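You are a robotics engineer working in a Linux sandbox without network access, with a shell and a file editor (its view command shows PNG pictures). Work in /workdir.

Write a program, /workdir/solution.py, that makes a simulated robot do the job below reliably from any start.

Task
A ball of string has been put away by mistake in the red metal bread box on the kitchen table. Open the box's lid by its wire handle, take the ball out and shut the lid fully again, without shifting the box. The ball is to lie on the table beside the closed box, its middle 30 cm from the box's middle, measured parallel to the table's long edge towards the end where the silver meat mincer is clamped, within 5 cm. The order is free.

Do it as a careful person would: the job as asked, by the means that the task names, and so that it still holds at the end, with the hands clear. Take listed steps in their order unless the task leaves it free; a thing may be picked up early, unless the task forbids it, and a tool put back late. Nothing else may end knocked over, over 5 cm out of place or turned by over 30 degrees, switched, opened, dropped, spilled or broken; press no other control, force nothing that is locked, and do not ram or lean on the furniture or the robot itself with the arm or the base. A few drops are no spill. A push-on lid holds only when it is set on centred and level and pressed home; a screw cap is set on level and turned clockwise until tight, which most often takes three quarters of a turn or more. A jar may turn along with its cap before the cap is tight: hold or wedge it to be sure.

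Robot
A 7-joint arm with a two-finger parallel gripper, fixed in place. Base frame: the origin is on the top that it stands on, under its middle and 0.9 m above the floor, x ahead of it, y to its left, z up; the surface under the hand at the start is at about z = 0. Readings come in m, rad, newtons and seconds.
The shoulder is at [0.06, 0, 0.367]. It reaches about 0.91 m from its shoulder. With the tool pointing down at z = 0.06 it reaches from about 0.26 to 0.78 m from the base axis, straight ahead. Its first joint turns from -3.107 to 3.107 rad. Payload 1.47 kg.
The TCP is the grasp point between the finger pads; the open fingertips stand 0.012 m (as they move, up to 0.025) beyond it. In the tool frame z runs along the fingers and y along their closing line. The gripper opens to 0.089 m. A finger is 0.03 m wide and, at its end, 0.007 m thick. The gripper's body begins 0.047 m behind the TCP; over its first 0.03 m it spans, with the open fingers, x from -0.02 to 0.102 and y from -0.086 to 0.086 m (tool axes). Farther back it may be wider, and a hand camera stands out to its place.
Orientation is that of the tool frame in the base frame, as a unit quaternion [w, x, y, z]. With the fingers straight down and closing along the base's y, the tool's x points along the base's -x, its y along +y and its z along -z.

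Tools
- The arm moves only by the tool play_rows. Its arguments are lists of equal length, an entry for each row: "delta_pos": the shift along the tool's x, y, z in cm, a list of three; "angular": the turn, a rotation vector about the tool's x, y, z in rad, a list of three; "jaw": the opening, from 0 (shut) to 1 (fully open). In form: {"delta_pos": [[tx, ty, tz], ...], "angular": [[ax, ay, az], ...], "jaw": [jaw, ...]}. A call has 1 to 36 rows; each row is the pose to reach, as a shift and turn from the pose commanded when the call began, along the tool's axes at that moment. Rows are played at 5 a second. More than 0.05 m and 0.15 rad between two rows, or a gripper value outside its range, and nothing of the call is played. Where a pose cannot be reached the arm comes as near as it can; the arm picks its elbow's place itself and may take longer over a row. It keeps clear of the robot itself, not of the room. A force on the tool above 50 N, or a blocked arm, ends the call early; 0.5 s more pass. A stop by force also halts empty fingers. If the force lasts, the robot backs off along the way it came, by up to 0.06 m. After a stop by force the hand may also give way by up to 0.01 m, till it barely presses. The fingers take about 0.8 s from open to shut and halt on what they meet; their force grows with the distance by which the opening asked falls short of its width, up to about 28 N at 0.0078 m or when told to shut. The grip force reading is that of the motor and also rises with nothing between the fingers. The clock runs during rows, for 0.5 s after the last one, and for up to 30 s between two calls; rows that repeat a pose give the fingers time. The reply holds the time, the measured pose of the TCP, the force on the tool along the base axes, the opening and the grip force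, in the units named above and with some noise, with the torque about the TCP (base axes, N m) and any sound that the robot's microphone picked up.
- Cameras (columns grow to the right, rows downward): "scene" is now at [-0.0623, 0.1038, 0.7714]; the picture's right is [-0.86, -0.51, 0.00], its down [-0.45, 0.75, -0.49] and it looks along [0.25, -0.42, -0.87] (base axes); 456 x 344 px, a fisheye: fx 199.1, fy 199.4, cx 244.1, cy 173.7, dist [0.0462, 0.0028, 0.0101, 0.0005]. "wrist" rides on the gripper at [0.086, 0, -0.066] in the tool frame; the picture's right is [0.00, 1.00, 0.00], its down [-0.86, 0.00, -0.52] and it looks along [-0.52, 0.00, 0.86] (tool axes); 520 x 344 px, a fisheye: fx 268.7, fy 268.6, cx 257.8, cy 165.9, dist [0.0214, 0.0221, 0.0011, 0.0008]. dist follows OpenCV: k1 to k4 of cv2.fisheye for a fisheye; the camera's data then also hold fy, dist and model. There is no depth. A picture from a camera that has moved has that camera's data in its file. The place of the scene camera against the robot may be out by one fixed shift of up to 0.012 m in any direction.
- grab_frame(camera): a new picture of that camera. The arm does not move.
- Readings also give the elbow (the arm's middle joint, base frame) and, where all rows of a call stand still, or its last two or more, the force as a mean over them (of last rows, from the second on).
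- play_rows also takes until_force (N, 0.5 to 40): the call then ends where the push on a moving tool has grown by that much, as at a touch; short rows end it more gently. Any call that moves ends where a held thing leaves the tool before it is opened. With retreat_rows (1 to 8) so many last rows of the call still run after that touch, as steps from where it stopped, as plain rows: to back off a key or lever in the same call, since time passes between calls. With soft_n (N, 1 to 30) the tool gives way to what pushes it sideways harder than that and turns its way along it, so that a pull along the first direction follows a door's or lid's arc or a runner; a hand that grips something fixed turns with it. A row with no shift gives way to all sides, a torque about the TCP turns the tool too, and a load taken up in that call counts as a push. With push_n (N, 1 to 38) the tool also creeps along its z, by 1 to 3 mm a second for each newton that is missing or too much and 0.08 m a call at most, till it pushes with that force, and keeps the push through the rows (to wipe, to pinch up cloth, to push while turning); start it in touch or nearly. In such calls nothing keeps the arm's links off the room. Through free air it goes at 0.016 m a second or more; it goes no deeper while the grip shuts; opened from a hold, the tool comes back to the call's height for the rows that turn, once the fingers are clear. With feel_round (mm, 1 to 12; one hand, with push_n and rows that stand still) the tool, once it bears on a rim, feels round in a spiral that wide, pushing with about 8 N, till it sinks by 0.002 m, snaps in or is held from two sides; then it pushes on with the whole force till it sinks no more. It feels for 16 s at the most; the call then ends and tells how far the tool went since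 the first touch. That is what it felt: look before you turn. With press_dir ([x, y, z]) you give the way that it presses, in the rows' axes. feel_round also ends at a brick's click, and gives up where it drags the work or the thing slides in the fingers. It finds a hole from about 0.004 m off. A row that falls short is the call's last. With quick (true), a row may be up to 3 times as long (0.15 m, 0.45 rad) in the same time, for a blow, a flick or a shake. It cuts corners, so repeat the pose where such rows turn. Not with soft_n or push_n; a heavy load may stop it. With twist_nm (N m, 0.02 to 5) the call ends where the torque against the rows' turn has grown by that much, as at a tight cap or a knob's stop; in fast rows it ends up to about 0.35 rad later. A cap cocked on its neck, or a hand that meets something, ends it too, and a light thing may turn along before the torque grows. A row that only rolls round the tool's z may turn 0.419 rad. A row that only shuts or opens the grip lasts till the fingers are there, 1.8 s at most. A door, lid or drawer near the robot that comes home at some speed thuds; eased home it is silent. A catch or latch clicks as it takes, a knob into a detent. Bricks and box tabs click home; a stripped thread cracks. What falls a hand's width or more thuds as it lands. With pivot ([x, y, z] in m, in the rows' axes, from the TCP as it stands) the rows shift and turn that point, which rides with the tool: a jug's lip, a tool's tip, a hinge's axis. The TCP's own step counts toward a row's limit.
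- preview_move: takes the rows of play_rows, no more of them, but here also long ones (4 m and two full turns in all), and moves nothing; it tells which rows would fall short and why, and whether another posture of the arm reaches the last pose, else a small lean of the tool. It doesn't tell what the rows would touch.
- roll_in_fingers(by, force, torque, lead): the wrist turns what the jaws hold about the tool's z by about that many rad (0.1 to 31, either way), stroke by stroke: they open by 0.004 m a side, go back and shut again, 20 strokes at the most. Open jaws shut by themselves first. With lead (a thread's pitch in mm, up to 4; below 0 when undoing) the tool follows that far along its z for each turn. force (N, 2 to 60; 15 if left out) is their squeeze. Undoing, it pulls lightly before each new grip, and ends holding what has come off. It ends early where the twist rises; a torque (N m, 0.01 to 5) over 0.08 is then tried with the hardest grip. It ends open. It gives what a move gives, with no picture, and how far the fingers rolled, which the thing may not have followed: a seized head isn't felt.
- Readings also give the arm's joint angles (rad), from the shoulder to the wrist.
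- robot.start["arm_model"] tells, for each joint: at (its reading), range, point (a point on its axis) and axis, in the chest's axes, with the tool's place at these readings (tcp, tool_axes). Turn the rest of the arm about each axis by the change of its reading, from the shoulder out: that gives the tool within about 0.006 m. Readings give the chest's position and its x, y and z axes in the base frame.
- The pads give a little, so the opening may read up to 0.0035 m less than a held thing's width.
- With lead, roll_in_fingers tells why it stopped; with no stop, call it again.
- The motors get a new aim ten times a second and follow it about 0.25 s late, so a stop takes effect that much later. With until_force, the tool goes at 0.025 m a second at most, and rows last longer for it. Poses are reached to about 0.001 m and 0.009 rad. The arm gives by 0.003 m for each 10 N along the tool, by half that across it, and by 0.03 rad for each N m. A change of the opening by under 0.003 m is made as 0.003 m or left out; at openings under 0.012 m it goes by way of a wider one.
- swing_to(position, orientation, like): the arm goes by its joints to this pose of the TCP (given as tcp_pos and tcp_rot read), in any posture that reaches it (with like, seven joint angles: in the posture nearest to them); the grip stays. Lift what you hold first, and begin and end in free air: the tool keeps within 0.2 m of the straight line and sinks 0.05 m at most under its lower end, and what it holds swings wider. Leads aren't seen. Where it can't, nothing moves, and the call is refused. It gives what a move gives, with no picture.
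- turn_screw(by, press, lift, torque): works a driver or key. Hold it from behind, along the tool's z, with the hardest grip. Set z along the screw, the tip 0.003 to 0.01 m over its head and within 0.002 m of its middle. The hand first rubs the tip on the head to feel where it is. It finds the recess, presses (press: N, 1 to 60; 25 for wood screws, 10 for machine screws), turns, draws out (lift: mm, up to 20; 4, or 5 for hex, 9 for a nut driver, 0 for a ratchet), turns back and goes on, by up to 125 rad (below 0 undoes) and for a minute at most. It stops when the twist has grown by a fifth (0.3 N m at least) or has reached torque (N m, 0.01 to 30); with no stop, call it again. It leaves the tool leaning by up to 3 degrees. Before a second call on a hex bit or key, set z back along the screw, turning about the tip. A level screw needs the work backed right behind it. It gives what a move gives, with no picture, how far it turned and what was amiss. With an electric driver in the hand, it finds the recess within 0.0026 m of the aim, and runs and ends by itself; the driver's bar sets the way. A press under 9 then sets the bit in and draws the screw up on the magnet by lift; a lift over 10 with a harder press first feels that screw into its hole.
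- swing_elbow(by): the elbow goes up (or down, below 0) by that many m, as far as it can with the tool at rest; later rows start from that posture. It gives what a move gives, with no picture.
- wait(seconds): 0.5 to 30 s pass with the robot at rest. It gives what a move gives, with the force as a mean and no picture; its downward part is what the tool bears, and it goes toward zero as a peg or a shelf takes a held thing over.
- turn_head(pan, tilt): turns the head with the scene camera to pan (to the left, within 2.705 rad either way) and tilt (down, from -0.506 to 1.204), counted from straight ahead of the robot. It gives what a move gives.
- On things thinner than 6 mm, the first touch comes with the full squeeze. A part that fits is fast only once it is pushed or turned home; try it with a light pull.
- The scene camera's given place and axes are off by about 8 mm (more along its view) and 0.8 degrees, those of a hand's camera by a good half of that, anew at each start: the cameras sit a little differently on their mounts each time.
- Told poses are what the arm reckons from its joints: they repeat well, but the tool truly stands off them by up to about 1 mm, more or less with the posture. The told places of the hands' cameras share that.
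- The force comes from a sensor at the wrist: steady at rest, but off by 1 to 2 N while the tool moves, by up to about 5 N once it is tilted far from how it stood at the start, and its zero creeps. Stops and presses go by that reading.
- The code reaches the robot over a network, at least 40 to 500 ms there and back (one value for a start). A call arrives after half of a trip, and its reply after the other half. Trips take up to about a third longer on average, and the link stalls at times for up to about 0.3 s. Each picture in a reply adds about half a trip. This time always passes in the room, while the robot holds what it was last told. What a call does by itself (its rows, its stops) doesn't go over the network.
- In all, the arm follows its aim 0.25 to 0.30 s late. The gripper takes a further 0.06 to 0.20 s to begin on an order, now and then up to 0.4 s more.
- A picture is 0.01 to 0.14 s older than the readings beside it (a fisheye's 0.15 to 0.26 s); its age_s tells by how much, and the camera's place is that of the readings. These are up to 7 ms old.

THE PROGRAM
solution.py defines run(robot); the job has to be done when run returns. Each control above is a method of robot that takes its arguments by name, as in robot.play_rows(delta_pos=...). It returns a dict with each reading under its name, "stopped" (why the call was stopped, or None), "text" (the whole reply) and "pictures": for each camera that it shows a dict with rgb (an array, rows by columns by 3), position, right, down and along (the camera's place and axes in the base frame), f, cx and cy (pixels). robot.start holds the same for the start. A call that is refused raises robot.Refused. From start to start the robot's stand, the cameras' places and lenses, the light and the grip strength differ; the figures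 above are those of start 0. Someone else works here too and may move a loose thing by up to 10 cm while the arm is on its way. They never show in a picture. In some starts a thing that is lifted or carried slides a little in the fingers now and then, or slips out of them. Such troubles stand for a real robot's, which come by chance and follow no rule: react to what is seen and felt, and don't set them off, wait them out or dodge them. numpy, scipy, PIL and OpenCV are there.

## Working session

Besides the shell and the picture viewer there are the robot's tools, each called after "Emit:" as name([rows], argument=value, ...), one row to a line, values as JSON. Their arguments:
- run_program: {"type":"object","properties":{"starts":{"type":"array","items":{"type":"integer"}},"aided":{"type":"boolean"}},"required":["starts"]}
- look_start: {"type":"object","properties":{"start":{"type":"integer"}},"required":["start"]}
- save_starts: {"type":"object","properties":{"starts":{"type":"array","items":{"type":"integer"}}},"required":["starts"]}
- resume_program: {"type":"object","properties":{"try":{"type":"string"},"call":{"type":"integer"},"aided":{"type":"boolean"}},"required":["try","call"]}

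Start 0 reads:
time: 0.0
tcp_pos: [0.3726, -0.2696, 0.3873]
tcp_rot: [0.0, 0.0, 1.0, 0.0]
force: [0.0, 0.0, 0.0]
moment: [0.0, 0.0, 0.0]
gripper_width: 0.0888
gripper_force: 0.1
joint angles: [-0.827, -0.222, 0.105, 2.1, 0.024, 1.262, 2.409]
elbow: [0.0551, 0.0142, 0.664]
chest position: [0.0001, 0.0001, 0.367]
chest axes: [[1.0, 0.0002, 0.0], [-0.0002, 1.0, 0.0], [0.0, 0.0, 1.0]]
head pan, tilt: [-1.03, 1.056]
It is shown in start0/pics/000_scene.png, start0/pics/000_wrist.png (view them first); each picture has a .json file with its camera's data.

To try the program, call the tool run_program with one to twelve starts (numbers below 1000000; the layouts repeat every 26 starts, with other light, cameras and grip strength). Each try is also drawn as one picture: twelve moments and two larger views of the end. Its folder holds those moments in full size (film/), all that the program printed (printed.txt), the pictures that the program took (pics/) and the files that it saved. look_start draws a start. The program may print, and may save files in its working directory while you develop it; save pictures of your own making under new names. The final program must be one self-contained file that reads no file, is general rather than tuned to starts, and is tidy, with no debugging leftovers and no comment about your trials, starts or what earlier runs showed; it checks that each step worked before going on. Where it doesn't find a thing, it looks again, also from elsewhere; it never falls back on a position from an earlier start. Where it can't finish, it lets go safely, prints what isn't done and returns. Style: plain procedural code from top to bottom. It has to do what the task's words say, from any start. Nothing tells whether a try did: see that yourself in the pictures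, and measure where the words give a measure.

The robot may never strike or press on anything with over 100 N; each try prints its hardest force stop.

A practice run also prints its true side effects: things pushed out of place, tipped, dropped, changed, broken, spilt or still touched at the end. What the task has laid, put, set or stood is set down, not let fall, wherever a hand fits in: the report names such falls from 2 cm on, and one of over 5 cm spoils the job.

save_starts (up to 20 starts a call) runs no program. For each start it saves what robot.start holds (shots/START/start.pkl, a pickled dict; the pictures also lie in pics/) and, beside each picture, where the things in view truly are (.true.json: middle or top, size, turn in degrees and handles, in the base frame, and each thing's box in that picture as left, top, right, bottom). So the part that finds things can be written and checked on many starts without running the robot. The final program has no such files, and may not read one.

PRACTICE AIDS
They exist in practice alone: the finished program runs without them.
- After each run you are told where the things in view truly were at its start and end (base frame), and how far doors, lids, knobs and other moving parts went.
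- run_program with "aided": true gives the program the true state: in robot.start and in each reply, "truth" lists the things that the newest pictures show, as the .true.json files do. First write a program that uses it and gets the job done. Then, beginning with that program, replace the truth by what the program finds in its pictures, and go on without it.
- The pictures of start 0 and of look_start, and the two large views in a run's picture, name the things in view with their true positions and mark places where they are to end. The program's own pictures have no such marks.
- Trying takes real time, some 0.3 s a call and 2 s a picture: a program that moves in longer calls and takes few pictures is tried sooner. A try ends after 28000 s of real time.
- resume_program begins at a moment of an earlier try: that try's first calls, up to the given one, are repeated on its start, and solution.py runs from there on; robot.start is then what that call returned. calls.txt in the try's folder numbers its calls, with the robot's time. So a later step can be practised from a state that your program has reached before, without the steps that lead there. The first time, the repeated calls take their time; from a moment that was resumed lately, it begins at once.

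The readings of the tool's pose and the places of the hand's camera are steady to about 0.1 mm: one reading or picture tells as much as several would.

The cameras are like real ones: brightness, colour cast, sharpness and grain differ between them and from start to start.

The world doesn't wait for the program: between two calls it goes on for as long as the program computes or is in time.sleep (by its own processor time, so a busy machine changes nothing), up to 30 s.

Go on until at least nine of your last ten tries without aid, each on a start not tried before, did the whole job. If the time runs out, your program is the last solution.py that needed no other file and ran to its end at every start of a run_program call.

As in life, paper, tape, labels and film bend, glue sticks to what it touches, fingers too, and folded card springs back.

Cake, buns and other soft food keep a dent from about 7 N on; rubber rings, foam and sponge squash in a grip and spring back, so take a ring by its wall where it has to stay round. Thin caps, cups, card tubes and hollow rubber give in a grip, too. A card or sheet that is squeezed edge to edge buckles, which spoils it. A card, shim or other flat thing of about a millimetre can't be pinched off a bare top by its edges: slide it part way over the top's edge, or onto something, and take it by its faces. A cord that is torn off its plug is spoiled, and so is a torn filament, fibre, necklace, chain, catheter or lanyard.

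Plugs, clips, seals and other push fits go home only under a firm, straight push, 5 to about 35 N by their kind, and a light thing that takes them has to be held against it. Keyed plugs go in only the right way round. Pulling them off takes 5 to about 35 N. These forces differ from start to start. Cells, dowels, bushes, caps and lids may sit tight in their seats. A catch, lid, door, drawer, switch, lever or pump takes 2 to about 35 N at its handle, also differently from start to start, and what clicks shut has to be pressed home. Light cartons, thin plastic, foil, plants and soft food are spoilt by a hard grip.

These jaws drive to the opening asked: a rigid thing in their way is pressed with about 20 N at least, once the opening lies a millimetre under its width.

```bash
cd /workdir; ls -laR . | head -50; cat start0/pics/*.json; python3 -c "import sys, cv2, numpy, scipy; print(sys.version, cv2.__version__, numpy.__version__, scipy.__version__)"; nproc; free -g
```

```text
.:
total 16
drwxr-xr-x  4 agent agent 4096 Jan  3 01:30 .
drwxr-xr-x 22 root  root  4096 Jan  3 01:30 ..
drwxr-xr-x  2 agent agent 4096 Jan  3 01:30 pics
drwxr-xr-x  3 agent agent 4096 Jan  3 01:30 start0

./pics:
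total 8
drwxr-xr-x 2 agent agent 4096 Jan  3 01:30 .
drwxr-xr-x 4 agent agent 4096 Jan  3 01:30 ..

./start0:
total 12
drwxr-xr-x 3 agent agent 4096 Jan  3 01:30 .
drwxr-xr-x 4 agent agent 4096 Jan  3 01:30 ..
drwxr-xr-x 2 agent agent 4096 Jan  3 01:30 pics

./start0/pics:
total 540
drwxr-xr-x 2 agent agent   4096 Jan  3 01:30 .
drwxr-xr-x 3 agent agent   4096 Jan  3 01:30 ..
-rw-r--r-- 1 agent agent    275 Jan  1  1970 000_scene.json
-rw-r--r-- 1 agent agent 254436 Jan  1  1970 000_scene.png
-rw-r--r-- 1 agent agent    272 Jan  1  1970 000_wrist.json
-rw-r--r-- 1 agent agent 278459 Jan  1  1970 000_wrist.png
{"position": [-0.0623, 0.1038, 0.7714], "right": [-0.8574, -0.5146, 0.0], "down": [-0.4478, 0.7461, -0.4928], "along": [0.2536, -0.4225, -0.8701], "f": 199.1, "cx": 244.1, "cy": 173.7, "fy": 199.4, "dist": [0.0462, 0.0028, 0.0101, 0.0005], "model": "fisheye", "age_s": 0.192}{"position": [0.2856, -0.2691, 0.454], "right": [0.0021, 1.0, -0.0009], "down": [0.8561, -0.0013, 0.5168], "along": [0.5168, -0.0019, -0.8561], "f": 268.7, "cx": 257.8, "cy": 165.9, "fy": 268.6, "dist": [0.0214, 0.0221, 0.0011, 0.0008], "model": "fisheye", "age_s": 0.244}3.13.15 (main, Aug  5 2026, 12:25:43) [GCC 15.3.0] 4.12.0 2.3.5 1.16.1
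2
               total        used        free      shared  buff/cache   available
Mem:               3           0           3           0           0           3
Swap:              0           0           0
```

View /workdir/start0/pics/000_scene.png

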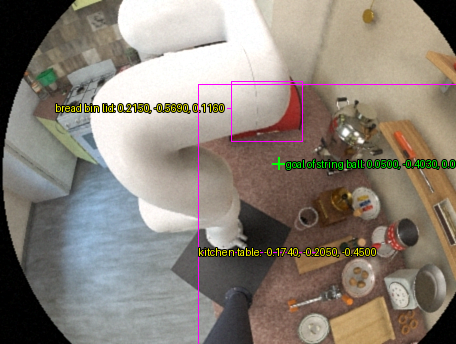

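View /workdir/start0/pics/000_wrist.png

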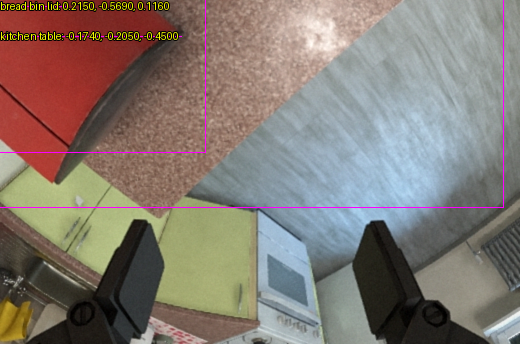

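Emit:
save_starts(starts=[0,1,2,3,4,5,6,7,8,9,10,11,12])

```text
shots/0: start.pkl, pics/000_scene.true.json, pics/000_wrist.true.json
shots/1: start.pkl, pics/000_scene.true.json, pics/000_wrist.true.json
shots/2: start.pkl, pics/000_scene.true.json, pics/000_wrist.true.json
shots/3: start.pkl, pics/000_scene.true.json, pics/000_wrist.true.json
shots/4: start.pkl, pics/000_scene.true.json, pics/000_wrist.true.json
shots/5: start.pkl, pics/000_scene.true.json, pics/000_wrist.true.json
shots/6: start.pkl, pics/000_scene.true.json, pics/000_wrist.true.json
shots/7: start.pkl, pics/000_scene.true.json, pics/000_wrist.true.json
shots/8: start.pkl, pics/000_scene.true.json, pics/000_wrist.true.json
shots/9: start.pkl, pics/000_scene.true.json, pics/000_wrist.true.json
shots/10: start.pkl, pics/000_scene.true.json, pics/000_wrist.true.json
shots/11: start.pkl, pics/000_scene.true.json, pics/000_wrist.true.json
shots/12: start.pkl, pics/000_scene.true.json, pics/000_wrist.true.json
```

Emit:
look_start(start=1)

```text
time: 0.0
tcp_pos: [0.1668, -0.3835, 0.4054]
tcp_rot: [0.0, -0.001, 1.0, 0.0]
force: [0.0, 0.0, 0.0]
moment: [0.0, 0.0, 0.0]
gripper_width: 0.0888
gripper_force: 0.1
joint angles: [-1.403, -0.276, 0.091, 2.1, 0.026, 1.316, 1.819]
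elbow: [0.06, 0.0301, 0.663]
chest position: [0.0001, -0.0001, 0.367]
chest axes: [[1.0, 0.0, 0.0], [0.0, 1.0, 0.0], [0.0, 0.0, 1.0]]
pictures: runs/002_start1/pics/000_scene.png, runs/002_start1/pics/000_wrist.png
```

```bash
cd /workdir; ls -R shots/0 runs; cat shots/0/pics/*.true.json; python3 -c "
import pickle
s=pickle.load(open('shots/0/start.pkl','rb'))
for k,v in s.items():
    if k=='pictures':
        for c,p in v.items(): print(c,{a:(b if a!='rgb' else b.shape) for a,b in p.items()})
    else: print(k,v)
"
```

```text
runs:
002_start1

runs/002_start1:
pics

runs/002_start1/pics:
000_scene.json
000_scene.png
000_wrist.json
000_wrist.png

shots/0:
pics
start.pkl

shots/0/pics:
000_scene.json
000_scene.png
000_scene.true.json
000_wrist.json
000_wrist.png
000_wrist.true.json
{"time_s": 0.0, "things": [{"name": "bread bin lid", "centre": [0.215, -0.569, 0.116], "handles": [[0.151, -0.505, 0.053]], "moves": "turns", "axis": [0.71, 0.71, 0.0], "pivot": [0.294, -0.647, 0.01], "now": -0.0, "shut_open": [0.0, 78.0], "box": [231, 81, 302, 141]}, {"name": "kitchen table", "centre": [-0.174, -0.205, -0.45], "size": [0.833, 1.684, 0.9], "yaw": -135.0, "tilt": 0, "foot_top_z": [-0.9, 0.0], "box": [198, 84, 474, 419]}]}{"time_s": 0.0, "things": [{"name": "bread bin lid", "centre": [0.215, -0.569, 0.116], "handles": [[0.151, -0.505, 0.053]], "moves": "turns", "axis": [0.71, 0.71, 0.0], "pivot": [0.294, -0.647, 0.01], "now": -0.0, "shut_open": [0.0, 78.0], "box": [-68, -147, 205, 152]}, {"name": "kitchen table", "centre": [-0.174, -0.205, -0.45], "size": [0.833, 1.684, 0.9], "yaw": -135.0, "tilt": 0, "foot_top_z": [-0.9, 0.0], "box": [-67, -132, 503, 207]}]}stopped None
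text time: 0.0
tcp_pos: [0.3726, -0.2696, 0.3873]
tcp_rot: [0.0, 0.0, 1.0, 0.0]
force: [0.0, 0.0, 0.0]
moment: [0.0, 0.0, 0.0]
gripper_width: 0.0888
gripper_force: 0.1
joint angles: [-0.827, -0.222, 0.105, 2.1, 0.024, 1.262, 2.409]
elbow: [0.0551, 0.0142, 0.664]
chest position: [0.0001, 0.0001, 0.367]
chest axes: [[1.0, 0.0002, 0.0], [-0.0002, 1.0, 0.0], [0.0, 0.0, 1.0]]
head pan, tilt: [-1.03, 1.056]
time 0.0
tcp_pos [0.3726, -0.2696, 0.3873]
tcp_rot [0.0, 0.0, 1.0, 0.0]
force [0.0, 0.0, 0.0]
moment [0.0, 0.0, 0.0]
gripper_width 0.0888
gripper_force 0.1
joint angles [-0.827, -0.222, 0.105, 2.1, 0.024, 1.262, 2.409]
elbow [0.0551, 0.0142, 0.664]
chest position [0.0001, 0.0001, 0.367]
chest axes [[1.0, 0.0002, 0.0], [-0.0002, 1.0, 0.0], [0.0, 0.0, 1.0]]
head pan, tilt [-1.03, 1.056]
scene {'position': array([-0.0623,  0.1038,  0.7714]), 'right': array([-0.8574, -0.5146,  0.    ]), 'down': array([-0.4478,  0.7461, -0.4928]), 'along': array([ 0.2536, -0.4225, -0.8701]), 'f': 199.1, 'cx': 244.1, 'cy': 173.7, 'fy': 199.4, 'dist': array([0.0462, 0.0028, 0.0101, 0.0005]), 'model': 'fisheye', 'age_s': 0.192, 'rgb': (344, 456, 3)}
wrist {'position': array([ 0.2856, -0.2691,  0.454 ]), 'right': array([ 2.1e-03,  1.0e+00, -9.0e-04]), 'down': array([ 0.8561, -0.0013,  0.5168]), 'along': array([ 0.5168, -0.0019, -0.8561]), 'f': 268.7, 'cx': 257.8, 'cy': 165.9, 'fy': 268.6, 'dist': array([0.0214, 0.0221, 0.0011, 0.0008]), 'model': 'fisheye', 'age_s': 0.244, 'rgb': (344, 520, 3)}
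arm_model {'at': [-0.82764, -0.22235, 0.10489, 2.10015, 0.02409, 1.2624, 2.40873], 'range': [[-3.05433, 3.05433], [-2.02458, 2.05949], [-3.05433, 3.05433], [-0.05236, 3.15905], [-3.05433, 3.05433], [-1.65806, 3.10669], [-3.05433, 3.05433]], 'point': [[0.06, 0.0, 0.0], [0.06, 0.0, 0.0], [0.0163, 0.0476, 0.2858], [0.0548, 0.0138, 0.2973], [0.3161, -0.2188, 0.2673], [0.3161, -0.2188, 0.2673], [0.3727, -0.2697, 0.1703]], 'axis': [[0.0, 0.0, 1.0], [0.7363, 0.6767, 0.0], [-0.1492, 0.1623, 0.9754], [0.6632, 0.7481, -0.0231], [0.7084, -0.6373, -0.3033], [0.6688, 0.7435, -0.0002], [0.0001, -0.0004, -1.0]], 'slides': [False, False, False, False, False, False, False], 'tcp': [0.3727, -0.2697, 0.0205], 'tool_axes': [[-1.0, -0.0002, -0.0001], [-0.0002, 1.0, -0.0004], [0.0001, -0.0004, -1.0]]}
```

```bash
cd /workdir; python3 -c "
import pickle,cv2,numpy as np
rows=[]
for i in range(12):
    s=pickle.load(open(f'shots/{i}/start.pkl','rb'))
    a=s['pictures']['scene']['rgb'];b=s['pictures']['wrist']['rgb']
    print(i,a.shape,b.shape,s['tcp_pos'],s['tcp_rot'])
    im=np.zeros((360,1000,3),np.uint8); im[:a.shape[0],:a.shape[1]]=a; im[:b.shape[0],470:470+b.shape[1]]=b
    rows.append(im)
for k in range(2):
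    r=rows[6*k:6*k+6]
    cv2.imwrite(f'/tmp/m{k}.png',np.vstack([np.hstack(r[j:j+2]) for j in (0,2,4)])[:,:,::-1])
"
```

```text
0 (344, 456, 3) (344, 520, 3) [0.3726, -0.2696, 0.3873] [0.0, 0.0, 1.0, 0.0]
1 (344, 456, 3) (344, 520, 3) [0.1668, -0.3835, 0.4054] [0.0, -0.001, 1.0, 0.0]
2 (344, 456, 3) (344, 520, 3) [0.3309, -0.3239, 0.4373] [0.001, -0.002, 1.0, 0.0]
3 (344, 456, 3) (344, 520, 3) [-0.0366, -0.4743, 0.3769] [0.0, 0.0, 1.0, 0.0]
4 (344, 456, 3) (344, 520, 3) [-0.0256, -0.3573, 0.3659] [0.0, 0.0, 1.0, -0.001]
5 (344, 456, 3) (344, 520, 3) [0.3787, -0.1894, 0.4057] [0.0, 0.0, 1.0, 0.0]
6 (344, 456, 3) (344, 520, 3) [0.0923, -0.5017, 0.3883] [0.0, -0.001, 1.0, 0.0]
7 (344, 456, 3) (344, 520, 3) [-0.0581, -0.4278, 0.3765] [0.0, 0.0, 1.0, 0.0]
8 (344, 456, 3) (344, 520, 3) [-0.136, -0.4545, 0.3553] [0.001, -0.001, 1.0, 0.0]
9 (344, 456, 3) (344, 520, 3) [0.1455, -0.3763, 0.358] [0.0, 0.0, 1.0, 0.0]
10 (344, 456, 3) (344, 520, 3) [0.4027, -0.2284, 0.3496] [0.0, -0.001, 1.0, -0.001]
11 (344, 456, 3) (344, 520, 3) [0.3041, -0.3485, 0.3817] [0.0, 0.0, 1.0, 0.0]
```

View /tmp/m0.png

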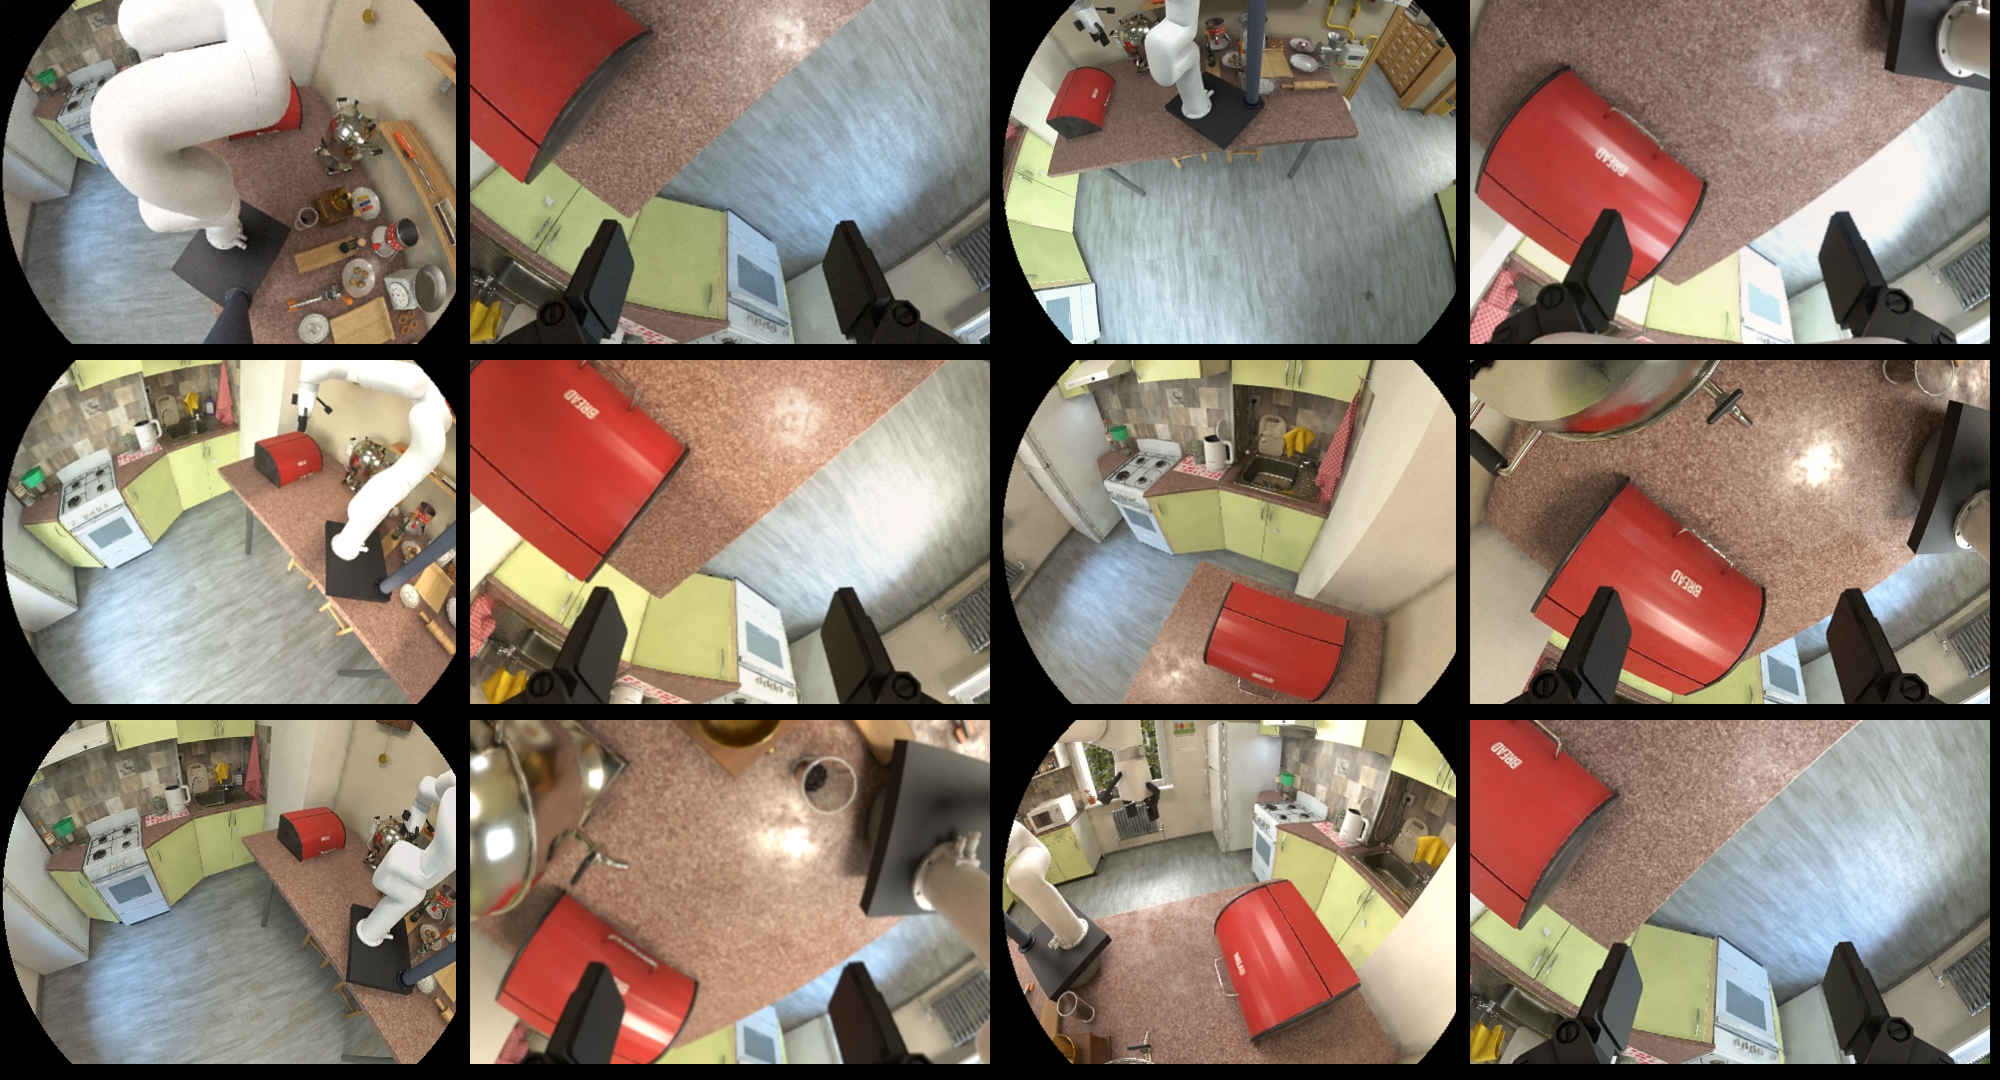

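View /tmp/m1.png

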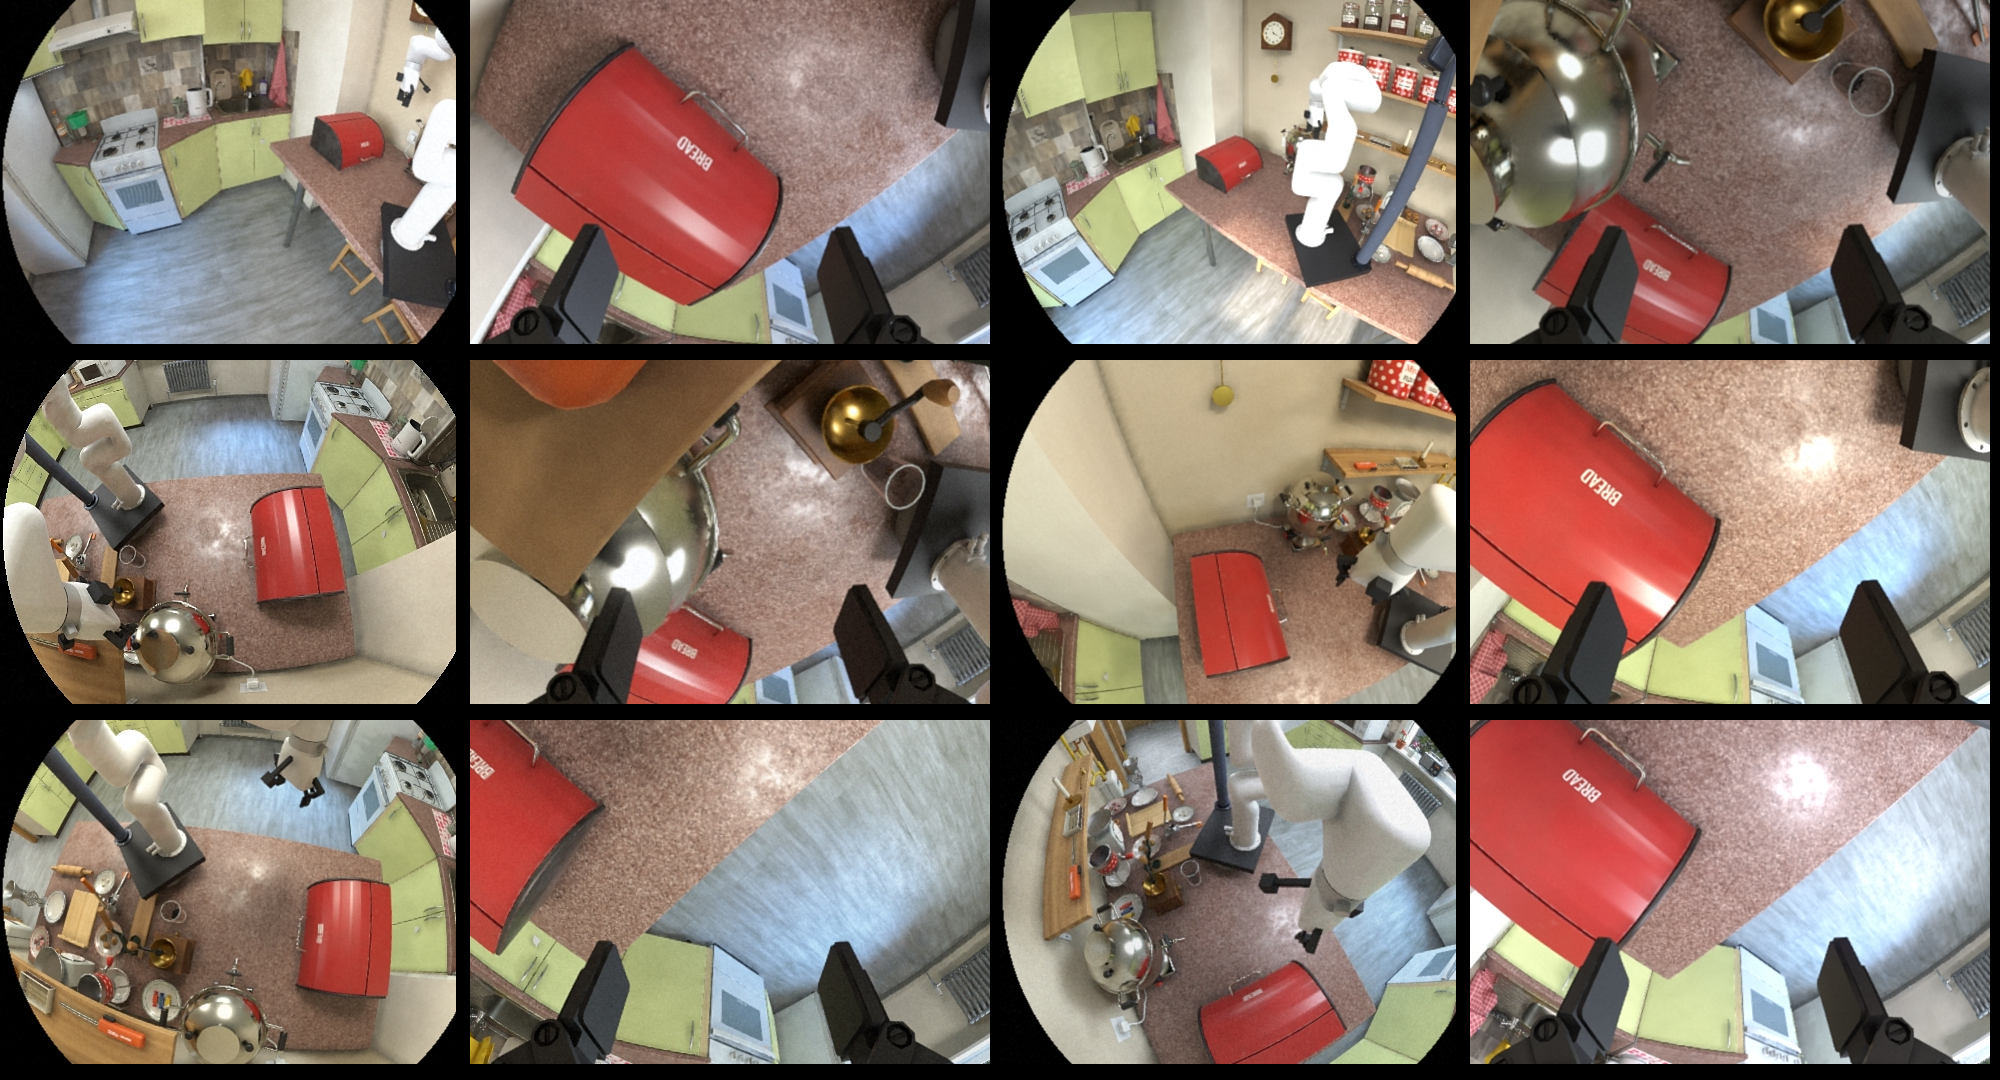

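```bash
cd /workdir; python3 -c "
import json,pickle
for i in range(13):
    s=pickle.load(open(f'shots/{i}/start.pkl','rb'))
    print(i,s['head pan, tilt'],s['pictures']['scene']['position'], s['joint angles'])
    seen=set()
    for c in ['scene','wrist']:
        t=json.load(open(f'shots/{i}/pics/000_{c}.true.json'))
        for th in t['things']:
            if th['name'] in seen: continue
            seen.add(th['name'])
            print('   ',{k:v for k,v in th.items() if k not in('box','moves','foot_top_z','tilt')})
"
```

```text
0 [-1.03, 1.056] [-0.0623  0.1038  0.7714] [-0.827, -0.222, 0.105, 2.1, 0.024, 1.262, 2.409]
    {'name': 'bread bin lid', 'centre': [0.215, -0.569, 0.116], 'handles': [[0.151, -0.505, 0.053]], 'axis': [0.71, 0.71, 0.0], 'pivot': [0.294, -0.647, 0.01], 'now': -0.0, 'shut_open': [0.0, 78.0]}
    {'name': 'kitchen table', 'centre': [-0.174, -0.205, -0.45], 'size': [0.833, 1.684, 0.9], 'yaw': -135.0}Traceback (most recent call last):
  File "<string>", line 5, in <module>
    print(i,s['head pan, tilt'],s['pictures']['scene']['position'], s['joint angles'])
            ~^^^^^^^^^^^^^^^^^^
KeyError: 'head pan, tilt'
```

Emit:
save_starts(starts=[13,14,15,16,17,18,19,20,21,22,23,24,25])

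```text
shots/13: start.pkl, pics/000_scene.true.json, pics/000_wrist.true.json
shots/14: start.pkl, pics/000_scene.true.json, pics/000_wrist.true.json
shots/15: start.pkl, pics/000_scene.true.json, pics/000_wrist.true.json
shots/16: start.pkl, pics/000_scene.true.json, pics/000_wrist.true.json
shots/17: start.pkl, pics/000_scene.true.json, pics/000_wrist.true.json
shots/18: start.pkl, pics/000_scene.true.json, pics/000_wrist.true.json
shots/19: start.pkl, pics/000_scene.true.json, pics/000_wrist.true.json
shots/20: start.pkl, pics/000_scene.true.json, pics/000_wrist.true.json
shots/21: start.pkl, pics/000_scene.true.json, pics/000_wrist.true.json
shots/22: start.pkl, pics/000_scene.true.json, pics/000_wrist.true.json
shots/23: start.pkl, pics/000_scene.true.json, pics/000_wrist.true.json
shots/24: start.pkl, pics/000_scene.true.json, pics/000_wrist.true.json
shots/25: start.pkl, pics/000_scene.true.json, pics/000_wrist.true.json
```

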